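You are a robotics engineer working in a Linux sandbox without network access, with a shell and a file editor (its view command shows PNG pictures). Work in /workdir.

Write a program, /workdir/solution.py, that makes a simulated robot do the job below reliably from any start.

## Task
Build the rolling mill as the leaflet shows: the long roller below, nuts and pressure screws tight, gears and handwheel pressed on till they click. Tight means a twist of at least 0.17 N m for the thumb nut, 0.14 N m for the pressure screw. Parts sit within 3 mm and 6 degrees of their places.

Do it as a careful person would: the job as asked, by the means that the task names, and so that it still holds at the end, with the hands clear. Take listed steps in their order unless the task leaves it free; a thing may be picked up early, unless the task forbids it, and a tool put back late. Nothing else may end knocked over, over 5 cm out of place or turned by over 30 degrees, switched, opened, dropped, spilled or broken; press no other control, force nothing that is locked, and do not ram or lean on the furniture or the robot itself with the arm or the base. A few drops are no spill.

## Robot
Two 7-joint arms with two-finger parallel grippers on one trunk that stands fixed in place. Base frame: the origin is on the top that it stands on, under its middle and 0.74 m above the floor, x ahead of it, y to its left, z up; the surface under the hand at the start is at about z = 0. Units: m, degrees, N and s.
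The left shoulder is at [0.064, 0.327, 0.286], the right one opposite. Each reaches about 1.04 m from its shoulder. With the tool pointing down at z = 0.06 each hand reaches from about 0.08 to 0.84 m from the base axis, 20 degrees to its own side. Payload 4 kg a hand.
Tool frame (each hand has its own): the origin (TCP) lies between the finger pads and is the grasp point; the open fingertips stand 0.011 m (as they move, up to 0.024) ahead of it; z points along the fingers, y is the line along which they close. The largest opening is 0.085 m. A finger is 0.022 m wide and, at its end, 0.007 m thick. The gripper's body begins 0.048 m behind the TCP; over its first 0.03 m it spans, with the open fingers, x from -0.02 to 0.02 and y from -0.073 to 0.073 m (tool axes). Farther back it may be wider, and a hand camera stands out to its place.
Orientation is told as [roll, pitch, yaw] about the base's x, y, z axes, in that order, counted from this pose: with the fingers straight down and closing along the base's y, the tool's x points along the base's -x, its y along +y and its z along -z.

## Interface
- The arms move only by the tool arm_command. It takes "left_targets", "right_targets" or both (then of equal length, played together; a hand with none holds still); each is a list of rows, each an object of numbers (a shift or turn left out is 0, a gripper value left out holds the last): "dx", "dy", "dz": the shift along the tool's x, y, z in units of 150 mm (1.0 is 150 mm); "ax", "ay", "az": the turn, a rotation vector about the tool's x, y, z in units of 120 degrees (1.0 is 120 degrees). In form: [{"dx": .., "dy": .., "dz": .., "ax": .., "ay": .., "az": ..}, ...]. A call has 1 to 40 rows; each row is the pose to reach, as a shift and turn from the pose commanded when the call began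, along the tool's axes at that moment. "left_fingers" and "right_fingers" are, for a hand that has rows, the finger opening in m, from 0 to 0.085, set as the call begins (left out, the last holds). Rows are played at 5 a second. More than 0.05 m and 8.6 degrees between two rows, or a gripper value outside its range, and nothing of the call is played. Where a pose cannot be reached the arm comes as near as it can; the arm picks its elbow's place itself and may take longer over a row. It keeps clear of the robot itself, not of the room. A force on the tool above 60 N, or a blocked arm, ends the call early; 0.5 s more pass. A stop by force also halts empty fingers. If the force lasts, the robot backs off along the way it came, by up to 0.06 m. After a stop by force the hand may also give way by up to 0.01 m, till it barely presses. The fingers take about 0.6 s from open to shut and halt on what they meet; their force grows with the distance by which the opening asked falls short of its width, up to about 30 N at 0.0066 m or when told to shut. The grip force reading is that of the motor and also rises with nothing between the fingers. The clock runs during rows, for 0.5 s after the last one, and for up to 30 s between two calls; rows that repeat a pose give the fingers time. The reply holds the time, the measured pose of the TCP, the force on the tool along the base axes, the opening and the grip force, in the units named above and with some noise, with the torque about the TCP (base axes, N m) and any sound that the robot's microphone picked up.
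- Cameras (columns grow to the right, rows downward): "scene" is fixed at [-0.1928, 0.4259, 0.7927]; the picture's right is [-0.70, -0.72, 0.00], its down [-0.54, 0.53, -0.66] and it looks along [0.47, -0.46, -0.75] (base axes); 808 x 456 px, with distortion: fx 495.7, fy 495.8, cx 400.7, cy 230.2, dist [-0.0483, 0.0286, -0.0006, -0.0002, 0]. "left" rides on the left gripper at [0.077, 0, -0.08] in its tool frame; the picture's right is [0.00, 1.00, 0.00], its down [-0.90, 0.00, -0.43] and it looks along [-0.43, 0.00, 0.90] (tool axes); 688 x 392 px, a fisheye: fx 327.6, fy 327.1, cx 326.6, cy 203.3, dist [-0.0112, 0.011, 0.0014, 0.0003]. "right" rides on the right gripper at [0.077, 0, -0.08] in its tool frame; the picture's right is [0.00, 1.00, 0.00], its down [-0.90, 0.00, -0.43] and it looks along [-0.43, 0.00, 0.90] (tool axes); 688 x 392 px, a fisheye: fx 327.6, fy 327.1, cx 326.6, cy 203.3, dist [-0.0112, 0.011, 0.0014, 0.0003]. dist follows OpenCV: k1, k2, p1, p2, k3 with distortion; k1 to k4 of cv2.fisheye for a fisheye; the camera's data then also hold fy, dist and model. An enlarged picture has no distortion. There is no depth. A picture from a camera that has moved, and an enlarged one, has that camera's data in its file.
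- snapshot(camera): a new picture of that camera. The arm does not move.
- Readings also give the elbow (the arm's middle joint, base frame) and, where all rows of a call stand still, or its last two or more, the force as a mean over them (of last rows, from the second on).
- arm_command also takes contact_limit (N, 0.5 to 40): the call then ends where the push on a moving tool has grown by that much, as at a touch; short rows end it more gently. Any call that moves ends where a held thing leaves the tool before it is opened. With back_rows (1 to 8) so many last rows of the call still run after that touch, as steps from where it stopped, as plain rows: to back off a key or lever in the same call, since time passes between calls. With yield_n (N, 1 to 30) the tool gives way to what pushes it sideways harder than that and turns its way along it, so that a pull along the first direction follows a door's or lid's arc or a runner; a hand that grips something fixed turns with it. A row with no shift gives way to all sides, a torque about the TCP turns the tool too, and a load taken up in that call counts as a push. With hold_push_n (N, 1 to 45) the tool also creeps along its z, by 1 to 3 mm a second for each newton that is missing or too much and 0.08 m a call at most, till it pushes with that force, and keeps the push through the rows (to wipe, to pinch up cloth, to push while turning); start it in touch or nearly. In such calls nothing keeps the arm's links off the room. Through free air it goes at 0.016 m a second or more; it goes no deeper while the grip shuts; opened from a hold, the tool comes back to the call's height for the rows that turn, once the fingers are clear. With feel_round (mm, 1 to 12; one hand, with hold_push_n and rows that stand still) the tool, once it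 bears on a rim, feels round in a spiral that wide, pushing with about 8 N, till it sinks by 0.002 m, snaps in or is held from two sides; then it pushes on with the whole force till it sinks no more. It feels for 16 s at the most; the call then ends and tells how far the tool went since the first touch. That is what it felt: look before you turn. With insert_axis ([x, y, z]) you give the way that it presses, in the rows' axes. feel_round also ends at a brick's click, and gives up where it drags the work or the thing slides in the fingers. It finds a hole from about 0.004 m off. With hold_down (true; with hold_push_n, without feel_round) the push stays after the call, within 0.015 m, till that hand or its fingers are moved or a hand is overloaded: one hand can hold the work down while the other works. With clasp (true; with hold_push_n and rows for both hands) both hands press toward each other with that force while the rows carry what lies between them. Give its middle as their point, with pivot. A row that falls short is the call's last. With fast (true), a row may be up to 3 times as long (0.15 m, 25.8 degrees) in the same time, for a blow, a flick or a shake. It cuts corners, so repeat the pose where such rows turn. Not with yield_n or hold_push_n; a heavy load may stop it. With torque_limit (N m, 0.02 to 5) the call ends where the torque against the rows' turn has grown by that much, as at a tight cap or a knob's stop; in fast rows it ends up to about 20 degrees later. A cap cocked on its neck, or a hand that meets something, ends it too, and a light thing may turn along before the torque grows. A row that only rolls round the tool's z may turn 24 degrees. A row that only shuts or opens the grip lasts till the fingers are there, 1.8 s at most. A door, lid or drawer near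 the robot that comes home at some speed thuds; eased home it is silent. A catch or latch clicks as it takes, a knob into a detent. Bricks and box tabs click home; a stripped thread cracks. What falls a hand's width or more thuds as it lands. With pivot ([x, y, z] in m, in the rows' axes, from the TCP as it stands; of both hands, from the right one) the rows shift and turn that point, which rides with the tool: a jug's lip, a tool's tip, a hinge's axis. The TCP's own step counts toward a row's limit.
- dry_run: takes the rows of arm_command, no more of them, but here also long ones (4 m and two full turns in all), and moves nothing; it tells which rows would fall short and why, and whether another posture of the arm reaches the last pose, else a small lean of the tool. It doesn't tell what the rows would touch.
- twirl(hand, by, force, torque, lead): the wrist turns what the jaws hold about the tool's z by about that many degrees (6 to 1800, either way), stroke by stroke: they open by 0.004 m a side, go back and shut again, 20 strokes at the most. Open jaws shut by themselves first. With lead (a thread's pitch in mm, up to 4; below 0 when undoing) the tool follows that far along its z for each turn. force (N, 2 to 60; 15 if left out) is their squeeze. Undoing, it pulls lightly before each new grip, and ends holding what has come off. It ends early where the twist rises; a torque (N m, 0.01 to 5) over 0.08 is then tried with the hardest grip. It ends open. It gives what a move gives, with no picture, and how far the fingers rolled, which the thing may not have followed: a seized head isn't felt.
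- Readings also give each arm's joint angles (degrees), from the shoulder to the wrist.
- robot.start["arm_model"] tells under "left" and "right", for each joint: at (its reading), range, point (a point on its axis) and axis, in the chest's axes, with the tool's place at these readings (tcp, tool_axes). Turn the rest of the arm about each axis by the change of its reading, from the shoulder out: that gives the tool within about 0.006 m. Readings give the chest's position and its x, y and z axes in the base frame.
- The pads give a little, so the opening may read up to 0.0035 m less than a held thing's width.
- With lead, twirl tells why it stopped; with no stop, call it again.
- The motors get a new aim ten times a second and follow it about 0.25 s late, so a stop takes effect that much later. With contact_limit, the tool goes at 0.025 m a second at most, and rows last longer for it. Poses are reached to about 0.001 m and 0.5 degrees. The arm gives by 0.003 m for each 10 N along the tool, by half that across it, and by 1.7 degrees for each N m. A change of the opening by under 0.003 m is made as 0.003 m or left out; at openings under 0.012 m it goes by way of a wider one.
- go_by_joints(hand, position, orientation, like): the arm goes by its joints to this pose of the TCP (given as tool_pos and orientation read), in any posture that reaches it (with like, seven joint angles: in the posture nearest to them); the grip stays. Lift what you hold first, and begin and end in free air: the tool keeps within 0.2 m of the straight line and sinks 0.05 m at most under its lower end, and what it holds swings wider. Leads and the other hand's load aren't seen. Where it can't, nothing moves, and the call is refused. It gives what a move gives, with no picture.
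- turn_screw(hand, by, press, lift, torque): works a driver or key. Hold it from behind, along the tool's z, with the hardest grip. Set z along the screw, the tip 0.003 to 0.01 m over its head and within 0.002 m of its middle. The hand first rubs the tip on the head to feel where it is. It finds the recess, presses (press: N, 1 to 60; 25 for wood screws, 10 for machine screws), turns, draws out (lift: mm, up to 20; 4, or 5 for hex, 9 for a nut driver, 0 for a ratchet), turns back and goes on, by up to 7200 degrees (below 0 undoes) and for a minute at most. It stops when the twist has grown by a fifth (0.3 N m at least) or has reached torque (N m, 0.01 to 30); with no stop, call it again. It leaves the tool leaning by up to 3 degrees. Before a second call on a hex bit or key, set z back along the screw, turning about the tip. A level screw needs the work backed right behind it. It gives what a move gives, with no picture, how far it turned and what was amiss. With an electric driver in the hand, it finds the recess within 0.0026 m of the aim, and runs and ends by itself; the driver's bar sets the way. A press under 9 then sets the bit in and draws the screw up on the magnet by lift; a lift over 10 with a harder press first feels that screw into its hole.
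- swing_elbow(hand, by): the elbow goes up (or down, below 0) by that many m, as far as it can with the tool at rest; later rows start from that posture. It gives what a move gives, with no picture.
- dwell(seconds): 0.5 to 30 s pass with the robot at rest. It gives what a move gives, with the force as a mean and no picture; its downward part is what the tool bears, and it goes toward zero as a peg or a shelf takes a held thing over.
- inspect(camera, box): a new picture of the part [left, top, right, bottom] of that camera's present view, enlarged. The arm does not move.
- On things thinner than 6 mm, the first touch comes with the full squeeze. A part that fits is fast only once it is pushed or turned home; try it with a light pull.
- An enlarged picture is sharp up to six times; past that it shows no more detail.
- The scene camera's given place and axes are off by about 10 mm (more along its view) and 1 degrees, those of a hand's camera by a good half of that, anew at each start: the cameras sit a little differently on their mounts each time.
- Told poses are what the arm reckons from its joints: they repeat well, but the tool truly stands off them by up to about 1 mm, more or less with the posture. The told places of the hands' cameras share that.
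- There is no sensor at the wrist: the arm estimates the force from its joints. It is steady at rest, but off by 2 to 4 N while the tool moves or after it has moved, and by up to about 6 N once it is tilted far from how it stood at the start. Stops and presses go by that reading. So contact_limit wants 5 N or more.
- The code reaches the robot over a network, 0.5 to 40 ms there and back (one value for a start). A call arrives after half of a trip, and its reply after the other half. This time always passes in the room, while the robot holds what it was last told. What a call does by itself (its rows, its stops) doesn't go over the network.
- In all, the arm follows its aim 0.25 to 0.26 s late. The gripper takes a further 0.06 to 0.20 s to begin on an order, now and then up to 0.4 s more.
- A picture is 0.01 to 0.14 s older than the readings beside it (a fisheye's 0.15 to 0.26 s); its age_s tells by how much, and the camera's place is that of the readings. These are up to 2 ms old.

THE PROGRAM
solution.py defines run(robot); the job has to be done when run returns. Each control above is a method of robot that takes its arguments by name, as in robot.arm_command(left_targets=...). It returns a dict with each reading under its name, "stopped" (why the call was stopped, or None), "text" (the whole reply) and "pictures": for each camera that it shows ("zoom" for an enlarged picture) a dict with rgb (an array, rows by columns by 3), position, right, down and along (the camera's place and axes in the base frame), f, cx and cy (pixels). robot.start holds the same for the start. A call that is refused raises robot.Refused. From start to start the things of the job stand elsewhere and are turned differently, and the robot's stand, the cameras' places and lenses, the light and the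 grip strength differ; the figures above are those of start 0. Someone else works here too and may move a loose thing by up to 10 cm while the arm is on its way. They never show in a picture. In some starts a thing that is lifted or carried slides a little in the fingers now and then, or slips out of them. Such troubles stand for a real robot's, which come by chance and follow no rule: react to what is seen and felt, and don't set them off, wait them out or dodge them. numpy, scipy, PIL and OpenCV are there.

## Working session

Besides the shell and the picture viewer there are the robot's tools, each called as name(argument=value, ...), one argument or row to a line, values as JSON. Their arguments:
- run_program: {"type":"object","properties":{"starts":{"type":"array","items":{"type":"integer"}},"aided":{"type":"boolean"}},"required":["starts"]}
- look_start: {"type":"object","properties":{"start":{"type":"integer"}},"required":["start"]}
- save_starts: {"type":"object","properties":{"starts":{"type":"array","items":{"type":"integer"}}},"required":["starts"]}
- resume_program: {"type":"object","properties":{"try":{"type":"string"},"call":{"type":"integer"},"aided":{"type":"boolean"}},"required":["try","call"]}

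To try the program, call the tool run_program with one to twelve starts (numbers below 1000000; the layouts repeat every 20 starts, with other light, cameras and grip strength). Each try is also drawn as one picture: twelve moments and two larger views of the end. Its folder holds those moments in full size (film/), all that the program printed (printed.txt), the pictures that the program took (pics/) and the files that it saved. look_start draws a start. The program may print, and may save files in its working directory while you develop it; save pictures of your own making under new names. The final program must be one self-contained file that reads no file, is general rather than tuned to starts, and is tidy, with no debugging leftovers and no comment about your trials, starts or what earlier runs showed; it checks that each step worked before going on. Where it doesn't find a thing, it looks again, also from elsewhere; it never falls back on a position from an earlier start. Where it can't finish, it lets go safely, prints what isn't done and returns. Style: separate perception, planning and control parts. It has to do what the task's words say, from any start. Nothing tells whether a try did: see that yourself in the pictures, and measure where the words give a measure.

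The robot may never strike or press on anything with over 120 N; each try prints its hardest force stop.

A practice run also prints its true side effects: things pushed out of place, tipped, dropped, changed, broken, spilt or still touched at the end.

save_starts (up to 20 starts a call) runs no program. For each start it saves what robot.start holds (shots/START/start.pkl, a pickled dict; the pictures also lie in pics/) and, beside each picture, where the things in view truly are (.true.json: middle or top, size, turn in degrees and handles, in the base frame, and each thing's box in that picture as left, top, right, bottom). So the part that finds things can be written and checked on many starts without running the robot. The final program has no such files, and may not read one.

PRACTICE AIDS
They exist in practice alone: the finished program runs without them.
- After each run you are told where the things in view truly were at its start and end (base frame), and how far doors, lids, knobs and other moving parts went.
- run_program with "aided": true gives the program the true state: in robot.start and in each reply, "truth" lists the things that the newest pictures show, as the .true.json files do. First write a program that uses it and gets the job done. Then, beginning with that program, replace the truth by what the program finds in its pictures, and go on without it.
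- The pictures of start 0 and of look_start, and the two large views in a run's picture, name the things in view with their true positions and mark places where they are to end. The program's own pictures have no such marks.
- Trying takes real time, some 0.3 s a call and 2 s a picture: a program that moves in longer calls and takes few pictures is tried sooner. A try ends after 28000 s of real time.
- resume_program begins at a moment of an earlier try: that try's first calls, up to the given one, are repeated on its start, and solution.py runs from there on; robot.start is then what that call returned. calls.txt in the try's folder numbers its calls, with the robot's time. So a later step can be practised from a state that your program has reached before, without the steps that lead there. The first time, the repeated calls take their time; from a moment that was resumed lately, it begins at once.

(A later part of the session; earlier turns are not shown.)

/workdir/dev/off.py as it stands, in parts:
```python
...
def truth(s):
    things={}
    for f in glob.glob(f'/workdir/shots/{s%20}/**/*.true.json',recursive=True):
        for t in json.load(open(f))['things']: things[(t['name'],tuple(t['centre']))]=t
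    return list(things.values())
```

```bash
cd /workdir; cat src/c_perception.py src/d_recognition.py
```

```text
# ======================================================================================
# Perception: fitting known shapes to the edges in a picture
# ======================================================================================

EDGE_BINS = 8


def camera_pose(picture):
    axes = np.transpose([picture[name] for name in ("right", "down", "along")])
    return pose_of(Rotation.from_matrix(axes).as_matrix(), 1000 * np.asarray(picture["position"]))


class View:
    """An enlarged picture from a hand's camera."""

    def __init__(self, picture, arm, told_tool, opening):
        self.picture, self.told_tool, self.opening = picture, told_tool, opening
        self.rgb, self.focal, self.centre = picture["rgb"], picture["f"], np.array([picture["cx"], picture["cy"]])
        told_axes = arm.told_axes(told_tool)
        self.pose, self.tool = told_axes @ camera_pose(picture) @ arm.mount, told_axes @ told_tool
        self.eye, self.blurred = self.pose[:3, 3], {}

    def anew(self, arm):
        """The same picture, placed by the arm's present calibration."""
        return View(self.picture, arm, self.told_tool, self.opening)

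    def project(self, points):
        local = apply(inverse(self.pose), points)
        return local[..., :2] / np.maximum(local[..., 2:], 1) * self.focal + self.centre

    def shows(self, points, others=()):
        """Which points lie in the picture with neither the gripper nor the others before them."""
        pixels = self.project(points)
        seen = np.all((pixels > 4) & (pixels < np.array(self.rgb.shape[1::-1]) - 5), axis=1)
        for body in [Body(part, self.tool) for part in gripper_parts(round(self.opening))[:2]] + list(others):
            seen[seen] = ~body.hides(points[seen], self.eye)
        return seen

    def pixel_size(self, point):
        return np.linalg.norm(point - self.eye) / self.focal

    def shades(self, points, blur):
        """The logarithm of the colour at a grid of points, blurred over so many millimetres."""
        sigma = 2 ** (round(2 * np.log2(max(blur / self.pixel_size(points.mean(axis=(0, 1))), 0.7))) / 2)
        if sigma not in self.blurred:
            self.blurred[sigma] = cv2.GaussianBlur(np.log(self.rgb.astype(np.float32) + 25), (0, 0), sigma)
        pixels = self.project(points).astype(np.float32)
        return cv2.remap(self.blurred[sigma], pixels, None, cv2.INTER_LINEAR, borderMode=cv2.BORDER_REPLICATE)

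    def facing(self, point):
        """The plane through the point that stands square to the line of sight."""
        return pose_of((turn_onto(self.pose[:3, 2], point - self.eye) @ self.pose)[:3, :3], point)


class Outline:
    """The edges of a body that a view should show, as samples in the body's own axes."""

    def __init__(self, view, body, others):
        points, directions = body.shape.edges_seen_from(apply(inverse(body.pose), view.eye))
        seen = view.shows(apply(body.pose, points), others)
        self.view, self.points, self.directions = view, points[seen], directions[seen]
        self.share = seen.mean() if len(seen) else 0.0

    def placed(self, pose):
        return apply(pose, self.points), self.directions @ pose[:3, :3].T

    def match(self, pose, reach):
        """For each sample: its place, a direction across it, how far off that way the picture
        has an edge, and how clear that edge is."""
        points, directions = self.placed(pose)
        across = unit(np.cross(points - self.view.eye, directions))
        step = max(0.15, reach / 7, 1.2 * self.view.pixel_size(pose[:3, 3]))
        count = int(np.ceil(reach / step))
        offsets = step * np.arange(-count - 2, count + 3)
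        grid = points[:, None] + offsets[:, None] * across[:, None]
        profile = sum(self.view.shades(grid + along * directions[:, None], 0.8 * step)
                      for along in (-0.6, -0.3, 0, 0.3, 0.6)) / 5
        slope = np.linalg.norm(profile[:, 2:] - profile[:, :-2], axis=2)
        before, here, after = slope[:, :-2], slope[:, 1:-1], slope[:, 2:]
        peaks = np.minimum(here, 0.4) * (here >= before) * (here > after) * np.exp(-(offsets[2:-2] / reach) ** 2)
        best = np.arange(len(points)), peaks.argmax(axis=1)
        bend = np.minimum(before[best] - 2 * here[best] + after[best], -1e-6)
        found = offsets[2:-2][best[1]] + step * np.clip((before[best] - after[best]) / (2 * bend), -0.5, 0.5)
        return points, across, found, np.clip((here[best] - 0.04) / 0.12, 0, 1) * (peaks[best] > 0)


def outlines(views, body, others):
    return [outline for outline in (Outline(view, body, others) for view in views) if len(outline.points) > 5]


def leverage(points, across, frame):
    """How far each point moves across its edge for a small shift and turn of the frame."""
    moments = np.radians(np.cross(points - frame[:3, 3], across))
    return np.hstack([across @ frame[:3, :3], moments @ frame[:3, :3]])


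def robust_step(levers, found, clarity, so_far, slack, reach):
    """The step that best explains the offsets found, given how far each unknown may stray."""
    step, prior = np.zeros(len(slack)), 1 / np.asarray(slack, float) ** 2
    for width in (1.0, 0.6, 0.4, 0.3, 0.3):
        weights = 4 * clarity / (1 + ((found - levers @ step) / (width * reach)) ** 2) ** 2
        step = np.linalg.solve((levers.T * weights) @ levers + np.diag(prior),
                               (levers.T * weights) @ found - prior * so_far)
    return step


def fit_body(body, views, others, slack, reaches, axes=np.eye(3)):
    """The body, moved so that its edges fall on those in the views. The slack tells how far it
    may be off along and about the given axes; the reaches narrow the search step by step."""
    frame, total, fitted, seen = pose_of(axes, body.place), np.zeros(6), body, None
    for reach in reaches:
        if seen is None or max(gap_between(seen, fitted.pose)) > 3:
            seen, edges = fitted.pose, outlines(views, fitted, others)
        if not edges:
            break
        matches = [edge.match(fitted.pose, reach) for edge in edges]
        points, across, found, clarity = map(np.concatenate, zip(*matches))
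        total += robust_step(leverage(points, across, pose_of(axes, fitted.place)), found, clarity, total, slack, reach)
        fitted = body.at(frame @ twist(total) @ inverse(frame) @ body.pose)
    return fitted


def agreement(body, views, others):
    """The share of the body's edges in sight that the views bear out, from 0 to 1."""
    scores = []
    for edge in outlines(views, body, others):
        tolerance = max(0.4, 1.2 * edge.view.pixel_size(body.place))
        _, _, found, clarity = edge.match(body.pose, 2.5 * tolerance)
        scores.append(clarity * np.exp(-(found / tolerance) ** 2 / 2))
    return np.concatenate(scores).mean() if scores else 0.0


def plane_grid(plane, cell, half):
    ticks = cell * np.arange(-half, half + 1)
    return apply(plane, np.stack([*np.meshgrid(ticks, ticks), np.zeros((len(ticks), len(ticks)))], axis=-1))


def pattern_of(points, directions, eye, cell):
    """Edge samples as cast from the eye on the plane z = 0: rows of (bin, row, column)."""
    here, there = (eye[:2] + (p[:, :2] - eye[:2]) * eye[2] / (eye[2] - p[:, 2:])
                   for p in (points, points + 0.1 * directions))
    bins = np.arctan2(*(there - here).T[::-1]) / np.pi * EDGE_BINS
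    return np.stack([np.round(bins) % EDGE_BINS, *np.round(here / cell).T[::-1]], axis=1).astype(np.int16)


class EdgeMap:
    """How clearly a view shows edges of each direction, on a grid in some plane."""

    def __init__(self, view, plane, cell, half):
        self.view, self.plane, self.cell, self.half = view, plane, cell, half
        shades = view.shades(plane_grid(plane, cell, half), cell / 2)
        right, down = cv2.Sobel(shades, -1, 1, 0) / 4, cv2.Sobel(shades, -1, 0, 1) / 4
        layers = []
        for angle in np.arange(EDGE_BINS) * np.pi / EDGE_BINS:
            sine, cosine = np.float32(np.sin(angle)), np.float32(np.cos(angle))
            across, along = down * cosine - right * sine, right * cosine + down * sine
            strength = np.linalg.norm(across, axis=2) - 1.2 * np.linalg.norm(along, axis=2)
            layers.append(cv2.GaussianBlur(np.clip((strength - 0.03) / 0.25, 0, 1), (0, 0), 0.8))
        self.layers = (255 * np.array(layers)).astype(np.uint8)

    def pattern(self, points, directions):
        back = inverse(self.plane)
        return pattern_of(apply(back, points), directions @ back[:3, :3].T, apply(back, self.view.eye), self.cell)

    def search(self, patterns, reach):
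        """For each pattern its best score, and the shift in the plane at which it has that."""
        span = int(reach / self.cell)
        margin = max(0, int(np.abs(patterns[..., 1:]).max()) + span - self.half)
        layers = np.pad(self.layers, ((0, 0), (margin, margin), (margin, margin)))
        windows = np.lib.stride_tricks.sliding_window_view(layers, (2 * span + 1,) * 2, axis=(1, 2))
        corner = self.half + margin - span
        scores, places = [], []
        for some in np.array_split(patterns, 1 + patterns[..., 0].size * (2 * span + 1) ** 2 // 20_000_000):
            sums = windows[some[..., 0], some[..., 1] + corner, some[..., 2] + corner].sum(axis=1, dtype=np.int32)
            sums = sums.reshape(len(some), (2 * span + 1) ** 2)
            scores.append(sums.max(axis=1) / (255 * patterns.shape[1]))
            places.append(sums.argmax(axis=1))
        rows, columns = np.divmod(np.concatenate(places), 2 * span + 1)
        shifts = self.cell * np.stack([columns - span, rows - span], axis=1) @ self.plane[:3, :2].T
        return np.concatenate(scores), shifts


def rough_shift(view, body, others, reach, cell=1.0):
    """The shift square to the line of sight that lays the body best on the view's edges."""
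    edges = Outline(view, body, others)
    if len(edges.points) < 10:
        return np.zeros(3)
    points, directions = edges.placed(body.pose)
    middle = points.mean(axis=0)
    half = int((np.linalg.norm(points - middle, axis=1).max() + reach) / cell) + 2
    edge_map = EdgeMap(view, view.facing(middle), cell, half)
    return edge_map.search(edge_map.pattern(points, directions)[None], reach)[1][0]


def find_bench(view):
    """The bench's pose in the view's present axes, from the outlines of board and frame, and
    how well they match."""
    sight = view.pose[:3, :3] @ np.r_[(np.array(view.rgb.shape[1::-1]) / 2 - view.centre) / view.focal, 1]
    middle = view.eye + sight * (BOARD_TOP - view.eye[2]) / sight[2]
    edge_map = EdgeMap(view, shift(*middle), 4.0, 170)
    samples = np.concatenate([BOARD.shape.creases, FRAME.shape.creases])
    samples = samples[np.abs(samples[:, 0, 2] - BOARD_TOP - 1.5) < 1.6]
    poses = [shift(*middle[:2]) @ turn(Z, yaw) for yaw in np.arange(-30, 31, 1.5)]
    patterns = [edge_map.pattern(apply(pose, samples[:, 0]), samples[:, 1] @ pose[:3, :3].T) for pose in poses]
    scores, shifts = edge_map.search(np.array(patterns), 220)
    best = scores.argmax()
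    return moved(poses[best], shifts[best]), scores[best]


def calibrate(arm, views):
    """Fits the arm's base, mount and offsets to views of the mill's frame from all sides;
    gives the number of views that bear the result out."""
    base, middle = arm.base, POST_TOP / 2 * Z
    slack = np.array([20, 20, 1, 0.1, 0.1, 2, 6, 6, 10, 0.8, 0.8, 0.8] + [0.15] * 5)
    cameras = [camera_pose(view.picture) for view in views]

    def adopt(values):
        arm.base, arm.mount, arm.offsets = twist(values) @ base, twist(values[6:]), np.r_[0, values[12:], 0]

    def misses(values, sightings):
        adopt(values)
        errors = [values / slack]
        for view, camera, frame_in_camera, trust in sightings:
            frame = arm.told_axes(view.told_tool) @ camera @ arm.mount @ frame_in_camera
            errors += [trust * (apply(frame, middle) - middle) @ view.pose[:3, :3] / (0.2, 0.2, 0.5),
                       trust * rotation_vector(frame[:3, :3]) / (0.4, 0.4, 0.08)]
        return np.concatenate(errors)

    values = np.zeros(len(slack))
    for reach in (28, 6):
        sightings = []
        for view, camera in zip((view.anew(arm) for view in views), cameras):
            frame = FRAME.at(shift(*rough_shift(view, FRAME, [], reach)))
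            frame = fit_body(frame, [view], [], (6, 6, 10, 0.7, 0.7, 1.5), (4, 3, 2, 1.5, 1, 0.7))
            sightings.append((view, camera, inverse(view.pose) @ frame.pose, agreement(frame, [view], []) > 0.5))
        values = least_squares(misses, values, args=(sightings,), loss="soft_l1", x_scale=slack, max_nfev=12).x
        adopt(values)
    return sum(agreement(FRAME, [view.anew(arm)], []) > 0.45 for view in views)


# ======================================================================================
# Perception: finding and following the loose parts
# ======================================================================================

PATTERN_RANGE = 300.0
PATTERN_SAMPLES = 56
CHANCE_AGREEMENT = 0.33
CONFIRMED = 0.5


def eye_directions(kind):
    """Directions, in the part's axes, from which it shows all its different faces."""
    if kind.is_round:
        slopes = np.radians(np.arange(0, 91 if kind.flips else 181, 10))
        return np.c_[np.sin(slopes), np.zeros_like(slopes), np.cos(slopes)]
    heights, angles = spaced(-1, 1, 2 / 260), np.arange(260) * np.pi * (3 - np.sqrt(5))
    directions = np.c_[np.sqrt(1 - heights ** 2)[:, None] * np.c_[np.cos(angles), np.sin(angles)], heights]
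    ranks = directions @ kind.symmetries[:, :3, :3] @ np.array([0.01, 1, 1])
    return directions[ranks.argmax(axis=0) == 0]


@lru_cache(maxsize=None)
def catalogue(kind):
    """How the part looks in all attitudes: the cell size, the poses and their edge patterns."""
    middle = (kind.shape.low + kind.shape.high) / 2
    cell = max(1.2, np.linalg.norm(kind.shape.corners - middle, axis=1).max() / 16)
    poses, patterns = [], []
    for direction in eye_directions(kind):
        points, directions = kind.shape.edges_seen_from(middle + PATTERN_RANGE * direction)
        some = np.linspace(0, len(points) - 1, PATTERN_SAMPLES).astype(int)
        facing = turn_onto(direction, -Z) @ shift(*-middle)
        for angle in range(0, 360, 10):
            poses.append(turn(Z, angle) @ facing)
            patterns.append(pattern_of(apply(poses[-1], points[some]), directions[some] @ poses[-1][:3, :3].T,
                                       -PATTERN_RANGE * Z, cell))
    return cell, np.array(poses), np.array(patterns)


def lowered_along(body, sight, supports):
    """The body, moved along the line of sight to where it first rests on the supports."""
    body = body.at(moved(body.pose, sight * 45 / sight[2]))
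    for _ in range(12):
        gap = clearance(apply(body.pose, body.shape.skin(2.5)), supports, 30)
        if abs(gap) < 0.2:
            break
        body = body.at(moved(body.pose, gap * sight))
    return body


def guesses(view, spot, kind, supports, count):
    """The likeliest poses of such a part near the spot, each with its score."""
    cell, poses, patterns = catalogue(kind)
    edge_map = EdgeMap(view, view.facing(spot), cell, 30)
    scores, shifts = edge_map.search(patterns, 9 * cell)
    found = []
    for k in np.argsort(-scores)[:80]:
        pose = moved(edge_map.plane @ poses[k], shifts[k])
        gaps = [gap_between(kind.nearest_alike(pose, other), other) for _, other in found]
        if all(distance > 5 * cell or angle > 22 for distance, angle in gaps):
            found.append((scores[k], pose))
        if len(found) == count:
            break
    return [(score, lowered_along(kind.at(pose), unit(pose[:3, 3] - view.eye), supports)) for score, pose in found]


def views_of(body, views, others, count=4):
    """The views that show most of the body, and largest."""
    skin = apply(body.pose, body.shape.skin(8))
    near = [view for view in views if view.shows(skin).mean() > 0.6]
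    shares = [view.shows(skin[skin[:, 2] >= np.median(skin[:, 2])], others).mean() for view in near]
    order = sorted(zip(near, shares), key=lambda pair: pair[0].pixel_size(body.place) / (pair[1] + 0.01))
    return [view for view, share in order if share > 0.5][:count]


def refined(body, views, others, reach=3.0):
    """The body fitted to the views; one view alone can hardly tell its distance."""
    sights = np.array([unit(body.place - view.eye) for view in views])
    depth = 6 if np.min(sights @ sights.T) < 0.98 else 1
    return fit_body(body, views, others, (6, 6, depth, 12, 12, 12), reach * np.array([1, 0.8, 0.6, 0.45, 0.35, 0.3]),
                    views[0].facing(body.place)[:3, :3])


def evidence(body, views, others, supports):
    """How much speaks for the body: its length of edge that the views show beyond chance, less
    what it floats above or sinks into its supports. Also gives the share of edges shown."""
    edges = outlines(views, body, others)
    share = agreement(body, views, others)
    length = body.shape.step * sum(len(edge.points) for edge in edges) / max(len(edges), 1)
    gap = clearance(apply(body.pose, body.shape.skin(2.5)), supports, 10)
    return (share - CHANCE_AGREEMENT - 0.04 * max(abs(gap) - 1.5, 0)) * np.sqrt(length), share


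def is_warm(body, views):
    """Whether the body shows more red than blue, as brass does and black steel does not."""
    skin = apply(body.pose, body.shape.skin(3))
    colours = np.concatenate([view.shades(skin[None], 1.0)[0] for view in views])
    return np.median(colours[:, 0] - colours[:, 2]) > 0.3


def best_of(candidates, views, others, supports):
    """The candidate that the views bear out best after fitting, with its evidence, or None."""
    best, most = None, 0.0
    for body in candidates:
        body = refined(body, views, others, 1.8 * catalogue(body.kind)[0])
        worth, share = evidence(body, views, others, supports)
        if share > CONFIRMED and worth > most and body.kind.warm in (None, is_warm(body, views)):
            best, most = body, worth
    return best, most


def recognise(spot, views, kinds, others):
    """The part of one of these kinds that lies at the spot, or None."""
    supports = others + [TABLE]
    views = views_of(Body(Shape([Rod((0, 10), 15)]), shift(*spot)), views, others)
    if not views:
        return None
    scored = [guess for view in views[:2] for kind in kinds for guess in guesses(view, spot, kind, supports, 4)]
    scored.sort(key=lambda guess: -guess[0])
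    leaders = [next(body for _, body in scored if body.kind is kind) for kind in kinds]
    candidates = leaders + [body for _, body in scored if body not in leaders][:12]
    return best_of(candidates, views, others, supports)[0]


def silhouettes(view, bodies):
    """A mask of the picture's parts that the bodies may cover."""
    mask = np.zeros(view.rgb.shape[:2], np.uint8)
    for body in bodies:
        for solid in body.shape.solids:
            pixels = np.clip(view.project(apply(body.pose, solid.corners())), -2e4, 2e4)
            cv2.fillConvexPoly(mask, cv2.convexHull(pixels.astype(np.int32)), 1)
    return mask


def ground_under(points):
    on_board = BOARD.distance(points * (1, 1, 0) + BOARD_TOP / 2 * Z) < 0
    return np.where(on_board, BOARD_TOP, 0.0)


def unexplained_spots(view, bodies):
    """Places where the view shows edges that none of the bodies accounts for, with their strengths."""
    sight = view.pose[:3, :3] @ np.r_[(np.array(view.rgb.shape[1::-1]) / 2 - view.centre) / view.focal, 1]
    middle = view.eye + sight * (20 - view.eye[2]) / sight[2]
    grid = plane_grid(shift(*middle), 1.0, int(min(0.75 * view.rgb.shape[0] * view.pixel_size(middle), 260)))
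    shades = view.shades(grid, 0.6)
    slope = np.linalg.norm(np.dstack([cv2.Sobel(shades, -1, 1, 0), cv2.Sobel(shades, -1, 0, 1)]), axis=2) / 4
    gripper = [Body(part, view.tool) for part in gripper_parts(round(view.opening))[:2]]
    covered = silhouettes(view, [body for body in bodies if body is not BOARD] + gripper)
    for pixel in view.project(BOARD.shape.edges_seen_from(view.eye)[0]):
        cv2.circle(covered, np.clip(pixel, -1e4, 1e4).astype(int).tolist(), int(3.5 / view.pixel_size(middle)), 1, -1)
    covered = cv2.remap(covered, view.project(grid).astype(np.float32), None, cv2.INTER_NEAREST, borderValue=1)
    covered |= TABLE.distance(grid * (1, 1, 0) - 15 * Z) > -14
    busy = cv2.GaussianBlur(np.clip((slope - 0.12) / 0.25, 0, 1) * (cv2.dilate(covered, np.ones((7, 7))) == 0), (0, 0), 8)
    peaks = (busy >= cv2.dilate(busy, np.ones((21, 21)))) & (busy > 0.05)
    spots = grid[peaks]
    rays = (spots - view.eye) / (spots - view.eye)[:, 2:]
    return list(zip(busy[peaks], spots + rays * (ground_under(spots) + 12 - 20)[:, None]))


def find_parts(views, wanted, known, hidden_by):
    """Parts in the views besides the known bodies; wanted tells for found parts which kinds
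    may still turn up."""
    found, tried = [], []
    spots = [spot for view in views for spot in unexplained_spots(view, known + hidden_by)]
    for _, spot in sorted(spots, key=lambda pair: -pair[0]):
        kinds = wanted(found)
        if not kinds:
            break
        if any(np.linalg.norm(spot - other) < 7 for other in tried) or clearance(spot[None], found, 7) < 7:
            continue
        tried.append(spot)
        body = recognise(spot, views, kinds, known + found)
        if body and clearance(apply(body.pose, body.shape.skin(2.5)), found, 0) > -3:
            found.append(body)
    return found
```

```bash
cd /workdir; cat src/e_planning.py src/g_control.py dev/x1.py dev/off.py dev/t3.py dev/build.py
```

```text
# ======================================================================================
# Planning: what the arms reach, and ways that touch nothing
# ======================================================================================

HUB = np.array([-20.0, 0, 0])
ROUTE_MARGIN = 14.0


def hand_clearance(arm, tool, opening, bodies, enough):
    """How near the gripper comes to the bodies, or the arm to its surroundings."""
    trunk, *around = arm.surroundings()
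    least = enough
    for skin, margin in zip(gripper_skins(round(opening)), (0, 1, 4)):
        points = apply(tool, skin)
        least = clearance(points, bodies + around, least + margin) - margin
        least = clearance(points, [trunk], least + 12) - 12
        if least < 0:
            return least
    return clearance(arm.links(arm.angles([tool])[0])[1], [trunk] + around, least + 55) - 55


def route_options(arm, start, goal):
    """Lists of stops from the start to the goal, the lowest and most direct ones first."""
    def raised(tool, height):
        return moved(tool, max(0, height - tool[2, 3]) * Z)

    heights = [height for height in (80, 110, 145, 180, 220, 260, 320, 400) if height > min(start[2, 3], goal[2, 3])]
    for by_hub, height in [(False, h) for h in [0] + heights] + [(True, h) for h in (220, 300, 380)]:
        up, over = raised(start, height), raised(goal, height)
        halfway = arm.links(arm.angles([up, over]).mean(axis=0))[0][:3, :3]
        middle = pose_of(halfway, HUB + height * Z if by_hub else (up[:3, 3] + over[:3, 3]) / 2)
        for stops in ([up, over, goal], [up, middle, over, goal])[by_hub:]:
            yield [b for a, b in zip([start] + stops, stops) if max(gap_between(a, b)) > 0.01]


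def find_route(arm, start, goal, opening, bodies, load=None):
    """Stops that take the tool to the goal as low as there is room, or None. The load is a
    body in the tool's axes."""
    def room(tool, enough):
        least = hand_clearance(arm, tool, opening, bodies, enough)
        if load is None or least < 0:
            return least
        return clearance(apply(tool @ load.pose, load.shape.skin(4)), bodies + arm.surroundings(), least)

    def has_room(tool):
        wanted = min(ROUTE_MARGIN, *(there - 1.5 + 0.15 * gap_between(tool, end)[0] for end, there in ends))
        return room(tool, max(wanted, 1)) >= wanted

    def is_clear(a, b):
        tools = arm.between(a, b)
        strays = max(np.linalg.norm(np.cross(t[:3, 3] - a[:3, 3], unit(b[:3, 3] - a[:3, 3]))) for t in tools)
        sinks = min(a[2, 3], b[2, 3]) - min(tool[2, 3] for tool in tools)
        return strays < 170 and sinks < 40 and all(map(has_room, tools[3::4] + tools[1::4] + tools[::2]))

    ends = [(end, room(end, ROUTE_MARGIN + 1.5)) for end in (start, goal)]
    for stops in route_options(arm, start, goal):
        if np.isfinite(arm.strain([goal] + stops)).all() and all(map(is_clear, [start] + stops, stops)):
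            return stops
    return None


def viewpoint(target, distance, heading, slant=0.0):
    """The tool's pose from which the camera sees the target past the fingers, looking along
    the heading and slanted from straight down by so much."""
    rotation = (turn(Z, heading) @ turn(Y, -slant) @ STRAIGHT_DOWN @ turn_onto(CLEAR_SIGHT, Z))[:3, :3]
    return pose_of(rotation, target - rotation @ (CAMERA_PLACE + distance * CLEAR_SIGHT))


def best_viewpoint(arm, start, target, distance, bodies, slants=(0, 15, 30), sight=None):
    """A free pose near the start from which to see the target, or None. With sight, the camera
    looks as nearly as it can along that direction."""
    options = [(heading, slant) for slant in slants for heading in range(0, 360, 30)]
    tools = np.array([viewpoint(target, distance, *option) for option in options])
    sight = -Z if sight is None else sight
    costs = (arm.strain(tools) + np.array([angle_between(tool[:3, :3] @ CLEAR_SIGHT, sight) for tool in tools]) / 8
             + np.abs(arm.angles(tools) - arm.angles([start])).max(axis=1) / 90)
    for k in np.argsort(costs)[:np.isfinite(costs).sum()]:
        if hand_clearance(arm, tools[k], WIDE_OPEN, bodies, ROUTE_MARGIN) >= ROUTE_MARGIN:
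            return tools[k]
    return None


# ======================================================================================
# Control: one hand
# ======================================================================================



class Trouble(Exception):
    """A step did not go as planned."""


class Link:
    """The robot, with its newest readings and whatever it has heard."""

    def __init__(self, robot):
        self.robot, self.readings = robot, dict(robot.start)

    def call(self, control, **arguments):
        try:
            reply = getattr(self.robot, control)(**arguments)
        except self.robot.Refused as refusal:
            raise Trouble(f"{control} was refused: {refusal}") from refusal
        self.readings.update(reply)
        return reply


class Hand:
    """Moves one hand in the bench's axes and takes its pictures."""

    def __init__(self, link, side):
        self.link, self.side, self.arm = link, side, Arm(link.robot.start, side)
        self.lens = link.robot.start["pictures"][side]
        self.camera = inverse(self.told_pose) @ camera_pose(self.lens)

    def reading(self, name):
        return np.asarray(self.link.readings[f"{self.side}_{name}"], float)

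    @property
    def told_pose(self):
        rotation = Rotation.from_euler("xyz", self.reading("orientation"), degrees=True).as_matrix()
        return pose_of(rotation @ STRAIGHT_DOWN[:3, :3], 1000 * self.reading("tool_pos"))

    @property
    def pose(self):
        return self.arm.told_axes(self.told_pose) @ self.told_pose

    @property
    def opening(self):
        return 1000 * float(self.reading("opening"))

    def follow(self, poses, opening=None, **options):
        """Plays the poses as rows; false if the call ended early."""
        origin = self.pose
        if opening is not None:
            options[f"{self.side}_fingers"] = float(np.clip(opening, 0, WIDE_OPEN)) / 1000
        while poses:
            rows = []
            for pose in poses[:40]:
                if rows and gap_between(origin, pose)[1] > 170:
                    break
                step = inverse(origin) @ pose
                numbers = np.r_[step[:3, 3] / 150, rotation_vector(step[:3, :3]) / 120]
                rows.append(dict(zip(("dx", "dy", "dz", "ax", "ay", "az"), numbers.tolist())))
            if self.link.call("arm_command", **{f"{self.side}_targets": rows}, **options)["stopped"]:
                return False
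            origin, poses = poses[len(rows) - 1], poses[len(rows):]
        return True

    def slide(self, goal, step=25, **options):
        """Goes straight to the goal, by rows no longer than step."""
        start = self.pose
        distance, angle = gap_between(start, goal)
        count = int(max(distance / step, angle / 5)) + 1
        return self.follow([blend(start, goal, (k + 1) / count) for k in range(count)] + [goal], **options)

    def set_opening(self, opening):
        self.follow([self.pose] * 4, opening)

    def go_by_joints(self, goal):
        told = inverse(self.arm.told_axes(inverse(self.arm.base) @ goal)) @ goal
        orientation = Rotation.from_matrix(told[:3, :3] @ STRAIGHT_DOWN[:3, :3]).as_euler("xyz", degrees=True)
        reply = self.link.call("go_by_joints", hand=self.side, position=(told[:3, 3] / 1000).tolist(),
                               orientation=orientation.tolist(),
                               like=(self.arm.angles([goal])[0] * self.arm.signs).tolist())
        if reply["stopped"]:
            raise Trouble(f"the {self.side} arm was stopped: {reply['stopped']}")

    def travel(self, goal, bodies, load=None):
        route = find_route(self.arm, self.pose, goal, self.opening, bodies, load)
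        if route is None:
            raise Trouble(f"the {self.side} arm has no free way")
        for stop in route:
            self.go_by_joints(stop)

    @property
    def is_parked(self):
        return gap_between(self.pose, self.arm.parked())[0] < 30

    def pixel_of(self, point):
        """Where the point lies in the camera's plain fisheye picture."""
        x, y, z = apply(inverse(self.pose @ self.camera @ self.arm.mount), point)
        angle = np.arctan2(np.hypot(x, y), z)
        bent = angle * np.polyval([*self.lens["dist"][::-1], 1], angle ** 2)
        return np.array([self.lens["cx"], self.lens["cy"]]) + self.lens["f"] * bent * unit(np.array([x, y]))

    def look(self, point, radius):
        """A view of what lies within the radius of the point."""
        distance = np.linalg.norm(point - apply(self.pose, CAMERA_PLACE))
        size = np.array(self.lens["rgb"].shape[1::-1])
        half = np.clip(self.lens["f"] * np.arctan(radius / distance), 45, 260)
        middle = np.clip(self.pixel_of(point), 20, size - 20)
        box = np.r_[np.maximum(middle - half, 0), np.minimum(middle + half, size)]
        picture = self.link.call("inspect", camera=self.side, box=box.astype(int).tolist())["pictures"]["zoom"]
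        return View(picture, self.arm, self.told_pose, self.opening)


def run(robot):
    import pickle, time
    np.set_printoptions(precision=2, suppress=True, linewidth=170)
    link = Link(robot); L, R = Hand(link, 'left'), Hand(link, 'right'); D = []; log = open('log.txt', 'w')
    def say(*a): print(*a, file=log, flush=True)
    def shot(h, name, p, r):
        h.follow([h.pose])
        v = h.look(np.array(p, float), r)
        D.append((name, h.side, dict(rgb=cv2.imencode('.png', v.rgb)[1], f=v.focal, c=v.centre, told=camera_pose(v.picture), tool=v.told_tool, opening=v.opening))); return v
    def go(h, goal, bodies):
        t = time.time()
        try: h.travel(goal, bodies)
        except Trouble as e: say('TROUBLE', e, goal[:3, 3]); return False
        say(h.side, 'err', np.round(gap_between(h.pose, goal), 2), 'q', h.reading('joint angles'), 'dq', np.abs(h.reading('joint angles') - h.arm.angles([goal])[0] * h.arm.signs).max().round(), link.readings['time_s'], round(time.time() - t, 1))
        return True
    say('start', L.pose[:3, 3], L.reading('joint angles'), R.pose[:3, 3], R.reading('joint angles'))
    for h in (R, L, R):
        try:
            if not h.is_parked: h.go_by_joints(h.arm.parked())
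        except Trouble as e: say('TROUBLE park', e)
    L.go_by_joints(viewpoint(np.array([300., 0, 0]), 500, 0))
    v = shot(L, 'bench', (300, 0, 0), 520); pose, score = find_bench(v); say('bench', pose[:3, 3], rotation_vector(pose[:3, :3]), score)
    L.arm.base = inverse(pose); R.arm.base = inverse(pose)
    bodies = [FRAME, BOARD] + kit_fixtures()
    for h, headings in ((L, (0, 90, 180, 270)), (R, (0, -90, -180, -270))):
        views = []
        for heading, distance, slant in zip(np.repeat(headings, 2), (250, 300, 240, 330, 250, 300, 240, 330), (5, 35, 35, 0, 0, 25, 35, 0)):
            goal = viewpoint(np.array([0, 0, 55.]), distance, heading, slant)
            if np.isfinite(h.arm.strain([goal])[0]) and hand_clearance(h.arm, goal, 85, bodies, 50) > 15 and go(h, goal, bodies):
                views.append(shot(h, 'cal', (0, 0, 55), 105))
            else: say('skip', heading, slant)
        s = calibrate(h.arm, views); c = h.arm
        say('cal', h.side, s, len(views), inverse(c.base)[:3, 3], rotation_vector(c.base[:3, :3]), c.mount[:3, 3], rotation_vector(c.mount[:3, :3]), c.offsets)
        for x, y in ((10, 105), (10, 315), (-170, 315), (-170, 105)):
            p = np.array([x, y * (1 if h is L else -1), 0.])
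            goal = best_viewpoint(h.arm, h.pose, p, 330, bodies)
            if goal is None: say('TROUBLE no viewpoint', p)
            elif go(h, goal, bodies): shot(h, 'tile', p, 150)
        go(h, h.arm.parked(), bodies)
    pickle.dump((D, {h.side: (h.arm.base, h.arm.mount, h.arm.offsets) for h in (L, R)}), open('D.pkl', 'wb'))
import sys,glob,pickle,time,json
sys.path.insert(0,'/workdir/dev')
exec(''.join(open(f).read() for f in sorted(glob.glob('/workdir/src/*.py'))))
from mont import mont
np.set_printoptions(precision=2,suppress=True,linewidth=170)
def mkview(d,cal):
    t=d['told']; pic=dict(rgb=cv2.imdecode(d['rgb'],1),f=d['f'],cx=d['c'][0],cy=d['c'][1],right=t[:3,0],down=t[:3,1],along=t[:3,2],position=t[:3,3]/1000)
    return View(pic,cal,d['tool'],d['opening'])
ST=pickle.load(open('/workdir/shots/0/start.pkl','rb'))
def load(run):
    D,C=pickle.load(open(glob.glob(f'/workdir/runs/{run}/D.pkl')[0],'rb')); A={}; out=[]
    for k,v in C.items():
        A[k]=Arm(ST,k); A[k].base,A[k].mount=v[:2]
        if len(v)>2: A[k].offsets=v[2]
    for name,side,d in D:
        v=mkview(d,A[side]); v.name,v.side=name,side; out.append(v)
    return out,A
def draw(v,bodies,others=(),col=(0,255,255),im=None,r=16):
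    im=v.rgb[:,:,::-1].copy() if im is None else im
    for b in bodies:
        o=Outline(v,b,[x for x in others if x is not b])
        for u in v.project(apply(b.pose,o.points)): cv2.circle(im,tuple(int(a) for a in u*16),r,col,-1,cv2.LINE_AA,4)
    return im
def show(p): return f"{p[:3,3]} {rotation_vector(p[:3,:3])}"
def truth(s):
    things={}
    for f in glob.glob(f'/workdir/shots/{s%20}/**/*.true.json',recursive=True):
        for t in json.load(open(f))['things']: things[(t['name'],tuple(t['centre']))]=t
    return list(things.values())
from off import *
HOME=[(LONG_ROLLER,shift(55,220,27)@ALONG_SHAFT),(SHORT_ROLLER,shift(75,-200.4,27)@ALONG_SHAFT),(BRIDGE,shift(-2,-200.3,20)),(BRASS_GEAR,shift(-80,-176,27)@ALONG_SHAFT),(BLACK_GEAR,shift(-80,-231,27)@ALONG_SHAFT),(WHEEL,shift(-80,-292,49.5)@ALONG_SHAFT)]
ims=[]
for s in map(int,sys.argv[1:]):
    V,A=load(f'013_start{s}'); T=[v for v in V if v.name=='tile']; t0=time.time()
    known=[FRAME,BOARD]+kit_fixtures()
    for k,p in HOME:
        b=k.at(p); vs=views_of(b,T,known)
        if not vs: print('no view',k.name); known.append(b); continue
        r=refined(b,vs,known); print('  ',k.name,len(vs),np.round(agreement(r,vs,known),2),r.place,is_warm(r,vs),end=';'); known.append(r)
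    print()
    F=find_parts(T,lambda f:[SHORT_BLOCK,TALL_BLOCK,NUT,SCREW],known,[Body(TRUNK,A['left'].base)]+ROOM)
    tr=[t for t in truth(s) if t['name'].split()[-1] in('block','nut','screw')]
    for b in F:
        c=apply(inverse(A['left'].base)@b.pose,(b.shape.low+b.shape.high)/2); t=min(tr,key=lambda t:np.linalg.norm(np.array(t['centre'])*1e3-c)); e=c-np.array(t['centre'])*1e3
        vs=views_of(b,T,known); tilt=angle_between(b.pose[:3,2],Z); w,sh=evidence(b,vs,known,known+[TABLE])
        de=abs(tilt-t['tilt']); de=min(de,abs(180-tilt-t['tilt'])) if b.kind is TALL_BLOCK else de
        ok=t['name']==b.kind.name and np.linalg.norm(e)<4 and de<12; t['ok']=t.get('ok') or ok
        print(s,'ok ' if ok else 'BAD',b.kind.name[:8],len(vs),'%.1f %.2f'%(w,sh),e,round(tilt),t['tilt'],t['name'][:8] if not ok else '')
        if not ok:
            for v in vs[:2]:
                u=np.clip(v.project(b.place).astype(int),80,608); ims.append(cv2.resize(draw(v,[b],known,r=9)[u[1]-80:u[1]+80,u[0]-80:u[0]+80],None,fx=2,fy=2))
    print(s,'missed',[(t['name'],t['centre'],t['tilt']) for t in tr if not t.get('ok')],round(time.time()-t0))
if ims: mont(ims[:30],6,'/tmp/a.png',.8)
"""build.py [extra files]: concatenates src (and extras) to solution.py"""
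import sys,glob
parts=[open(f).read() for f in sorted(glob.glob('/workdir/src/*.py'))]+[open(f).read() for f in sys.argv[1:]]
open('/workdir/solution.py','w').write(''.join(parts))
```

```bash
cd /workdir; cat dev/mont.py; ls start0/pics runs/013_start1 runs/013_start1/* | head -70; cd dev; python -c "
from off import *
for t in truth(1): print(t)
"
```

```text
import sys, cv2, numpy as np
def mont(ims,cols,out,scale=1.0):
    ims=[cv2.imread(i) if isinstance(i,str) else i for i in ims]
    if scale!=1: ims=[cv2.resize(i,None,fx=scale,fy=scale,interpolation=cv2.INTER_AREA) for i in ims]
    h=max(i.shape[0] for i in ims); w=max(i.shape[1] for i in ims)
    rows=(len(ims)+cols-1)//cols
    M=np.zeros((rows*h,cols*w,3),np.uint8)
    for k,i in enumerate(ims):
        M[k//cols*h:k//cols*h+i.shape[0],k%cols*w:k%cols*w+i.shape[1]]=i
    cv2.imwrite(out,M)
if __name__=='__main__':
    mont(sys.argv[4:],int(sys.argv[2]),sys.argv[1],float(sys.argv[3]))
runs/013_start1/D.pkl
runs/013_start1/calls.txt
runs/013_start1/film.png
runs/013_start1/log.txt
runs/013_start1/printed.txt
runs/013_start1/solution.py

runs/013_start1:
D.pkl
calls.txt
film
film.png
log.txt
pics
printed.txt
solution.py

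runs/013_start1/film:
00_0s.png
01_16s.png
02_30s.png
03_36s.png
04_54s.png
05_65s.png
06_78s.png
07_92s.png
08_113s.png
09_121s.png
10_137s.png
11_152s.png

runs/013_start1/pics:
000_left.json
000_left.png
000_right.json
000_right.png
000_scene.json
000_scene.png
008_zoom.json
008_zoom.png
011_zoom.json
011_zoom.png
015_zoom.json
015_zoom.png
019_zoom.json
019_zoom.png
022_zoom.json
022_zoom.png
026_zoom.json
026_zoom.png
029_zoom.json
029_zoom.png
033_zoom.json
033_zoom.png
037_zoom.json
037_zoom.png
041_zoom.json
041_zoom.png
044_zoom.json
044_zoom.png
048_zoom.json
048_zoom.png
052_zoom.json
052_zoom.png
058_zoom.json
058_zoom.png
061_zoom.json
061_zoom.png
065_zoom.json
065_zoom.png
{'name': 'short bearing block', 'centre': [0.232, -0.033, 0.019], 'size': [0.023, 0.034, 0.014], 'yaw': 51.0, 'tilt': 0, 'foot_top_z': [0.012, 0.026], 'box': [171, -39, 208, -1]}
{'name': 'tall bearing block', 'centre': [0.122, 0.023, 0.015], 'size': [0.023, 0.034, 0.031], 'yaw': 90.0, 'tilt': 0, 'foot_top_z': [0.0, 0.031], 'box': [213, -115, 251, -79]}
{'name': 'short bearing block', 'centre': [0.23, 0.172, 0.019], 'size': [0.023, 0.034, 0.014], 'yaw': -90.0, 'tilt': 180, 'foot_top_z': [0.012, 0.026], 'box': [338, -46, 360, -19]}
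{'name': 'short bearing block', 'centre': [0.306, 0.246, 0.013], 'size': [0.023, 0.034, 0.014], 'yaw': 114.0, 'tilt': 43, 'foot_top_z': [0.0, 0.026], 'box': [391, 11, 419, 43]}
{'name': 'tall bearing block', 'centre': [0.32, 0.121, 0.027], 'size': [0.023, 0.034, 0.031], 'yaw': -99.0, 'tilt': 0, 'foot_top_z': [0.012, 0.043], 'box': [293, 18, 319, 49]}
{'name': 'short bearing block', 'centre': [0.292, 0.172, 0.019], 'size': [0.023, 0.034, 0.014], 'yaw': -90.0, 'tilt': 180, 'foot_top_z': [0.012, 0.026], 'box': [338, -1, 359, 27]}
{'name': 'long roller', 'centre': [0.38, 0.108, 0.027], 'size': [0.03, 0.03, 0.136], 'yaw': 180.0, 'tilt': 90, 'foot_top_z': [0.012, 0.042], 'box': [241, 69, 352, 95]}
{'name': 'short roller', 'centre': [0.4, -0.304, 0.027], 'size': [0.03, 0.03, 0.12], 'yaw': 180.0, 'tilt': 90, 'foot_top_z': [0.012, 0.042], 'box': [29, 106, 80, 134]}
{'name': 'top bridge', 'centre': [0.323, -0.298, 0.027], 'size': [0.104, 0.066, 0.013], 'yaw': -90.0, 'tilt': 0, 'foot_top_z': [0.02, 0.033], 'box': [19, 42, 84, 102]}
{'name': 'brass gear', 'centre': [0.245, -0.274, 0.027], 'size': [0.029, 0.029, 0.011], 'yaw': 180.0, 'tilt': 90, 'foot_top_z': [0.012, 0.041], 'box': [41, 8, 67, 39]}
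{'name': 'black gear', 'centre': [0.245, -0.329, 0.027], 'size': [0.029, 0.029, 0.011], 'yaw': 180.0, 'tilt': 90, 'foot_top_z': [0.012, 0.041], 'box': [20, 17, 46, 47]}
{'name': 'handwheel', 'centre': [0.245, -0.39, 0.05], 'size': [0.075, 0.075, 0.014], 'yaw': 180.0, 'tilt': 90, 'foot_top_z': [0.012, 0.087], 'box': [-25, 3, 32, 77]}
{'name': 'thumb nut', 'centre': [0.232, -0.177, 0.02], 'size': [0.025, 0.025, 0.015], 'yaw': -167.0, 'tilt': 0, 'foot_top_z': [0.012, 0.027], 'box': [90, -12, 113, 13]}
{'name': 'pressure screw', 'centre': [0.19, -0.304, 0.02], 'size': [0.03, 0.03, 0.056], 'yaw': 178.0, 'tilt': 66, 'foot_top_z': [-0.006, 0.045], 'box': [28, -24, 61, 22]}
{'name': 'thumb nut', 'centre': [0.157, -0.214, 0.008], 'size': [0.025, 0.025, 0.015], 'yaw': -7.0, 'tilt': 0, 'foot_top_z': [0.0, 0.015], 'box': [76, -51, 101, -25]}
{'name': 'pressure screw', 'centre': [0.128, 0.107, 0.01], 'size': [0.03, 0.03, 0.056], 'yaw': 89.0, 'tilt': 75, 'foot_top_z': [-0.014, 0.035], 'box': [272, -119, 317, -83]}
```

View /workdir/start0/pics/000_scene.png

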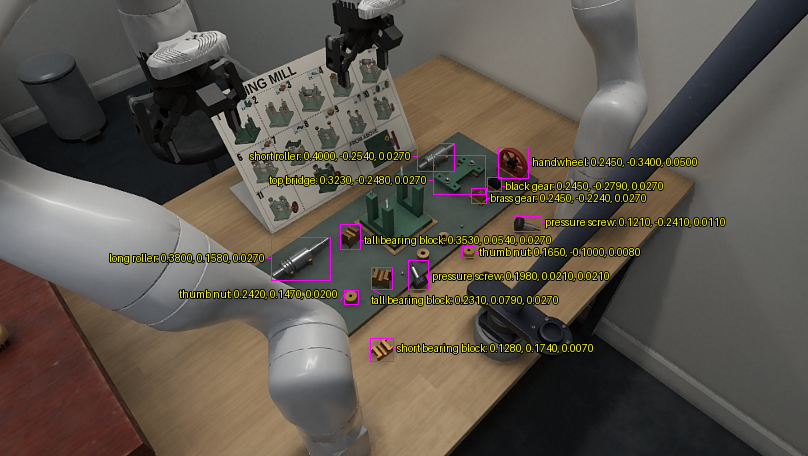

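View /tmp/a.png

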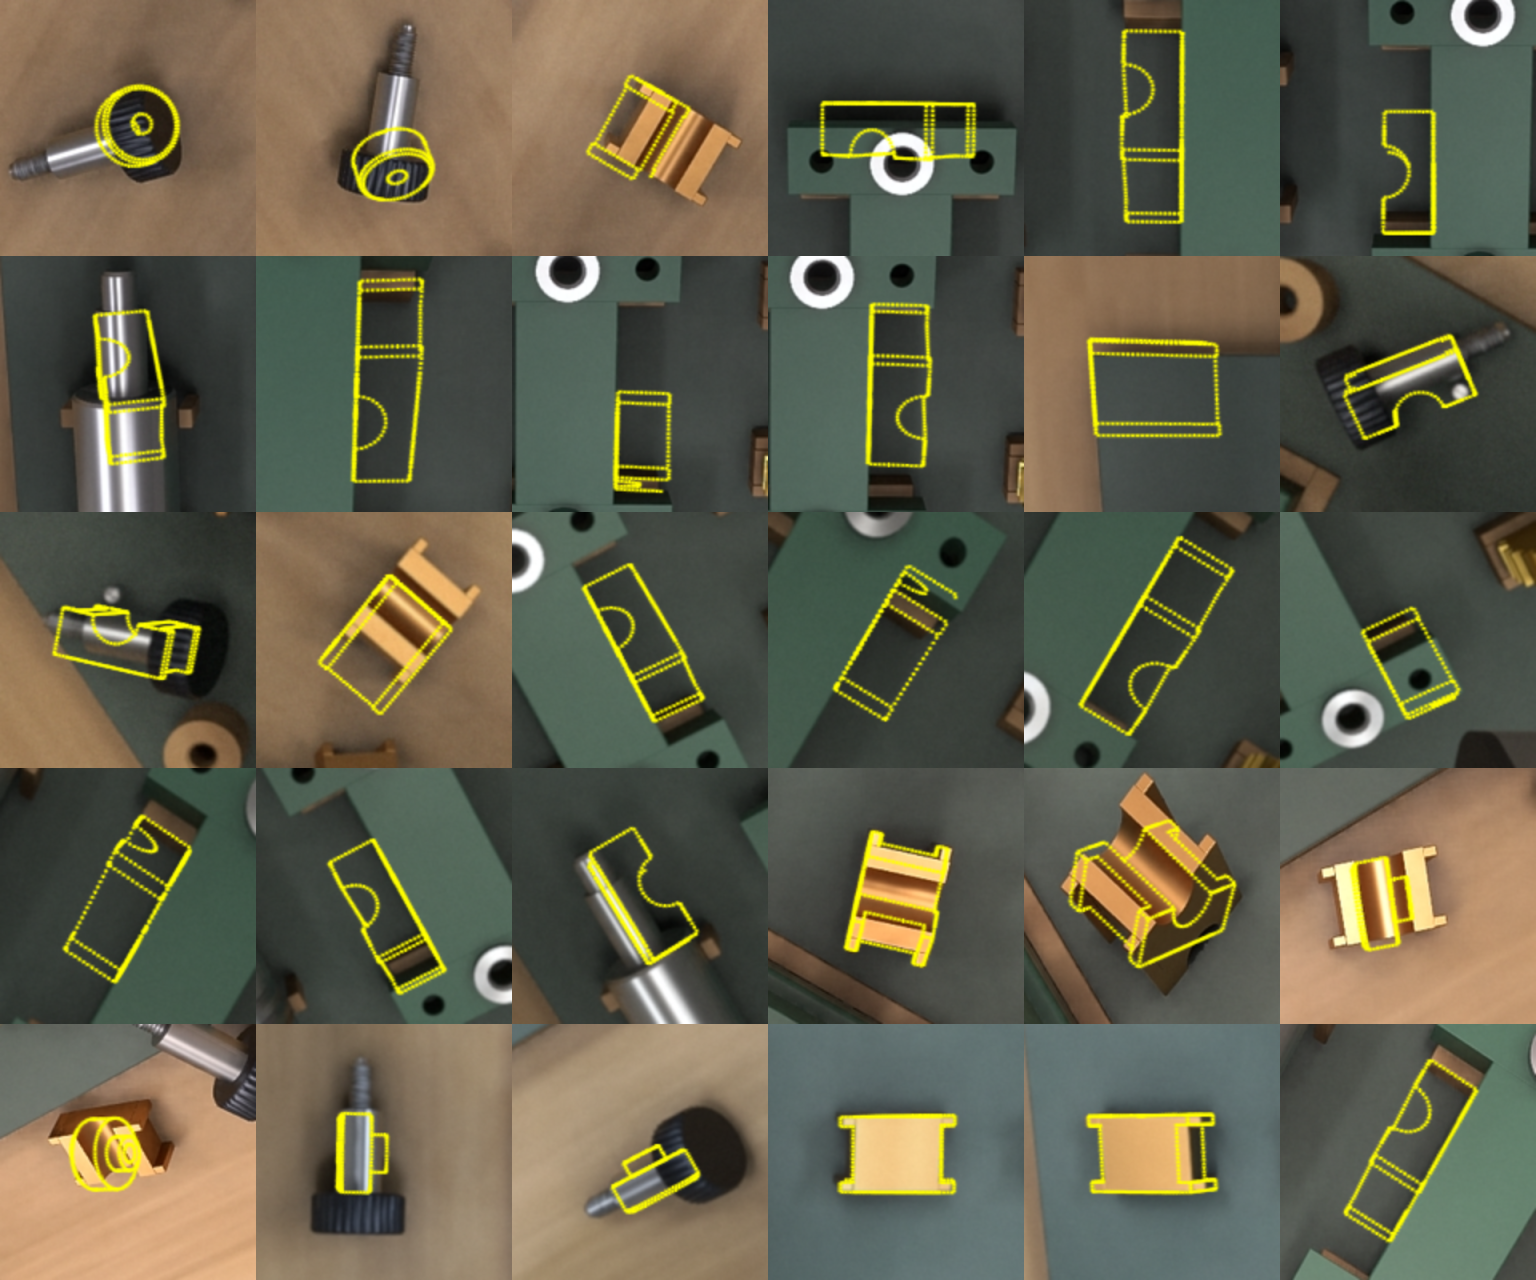

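```bash
cd /workdir/dev; python -c "
from off import *
from collections import defaultdict
d=defaultdict(list); names=set()
for s in range(20):
    for t in truth(s):
        names.add(t['name'])
        if t['name'].split()[-1] in('block','nut','screw'): d[t['name']].append((s,t['tilt']))
for k,v in d.items(): print(k,len(v),[x for x in v if x[1] not in (0,180,75)], 'n180',[x[0] for x in v if x[1]==180] if 'short' not in k else sum(x[1]==180 for x in v))
print(names)
"; tail -30 ../runs/013_start1/printed.txt | cut -c1-220; head -12 ../runs/013_start1/calls.txt | cut -c1-250
```

```text
short bearing block 80 [(1, 43), (2, 49), (9, 21), (9, 27), (17, 30)] n180 40
tall bearing block 40 [(4, 90), (7, 29), (10, 29), (13, 90)] n180 []
thumb nut 40 [(2, 70), (2, 20), (12, 90)] n180 []
pressure screw 40 [(0, 104), (1, 66), (5, 102), (9, 59), (13, 99), (17, 91), (17, 91)] n180 []
{'pressure screw', 'short roller', 'handwheel', 'thumb nut', 'brass gear', 'long roller', 'black gear', 'top bridge', 'tall bearing block', 'short bearing block'}
1 8.0 s go_by_joints
2 15.9 s go_by_joints
3 23.4 s go_by_joints
4 24.1 s arm_command
5 24.1 s inspect
6 26.6 s go_by_joints
7 27.3 s arm_command
8 27.3 s inspect
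9 30.2 s go_by_joints
10 30.9 s arm_command
11 30.9 s inspect
12 35.0 s go_by_joints
```

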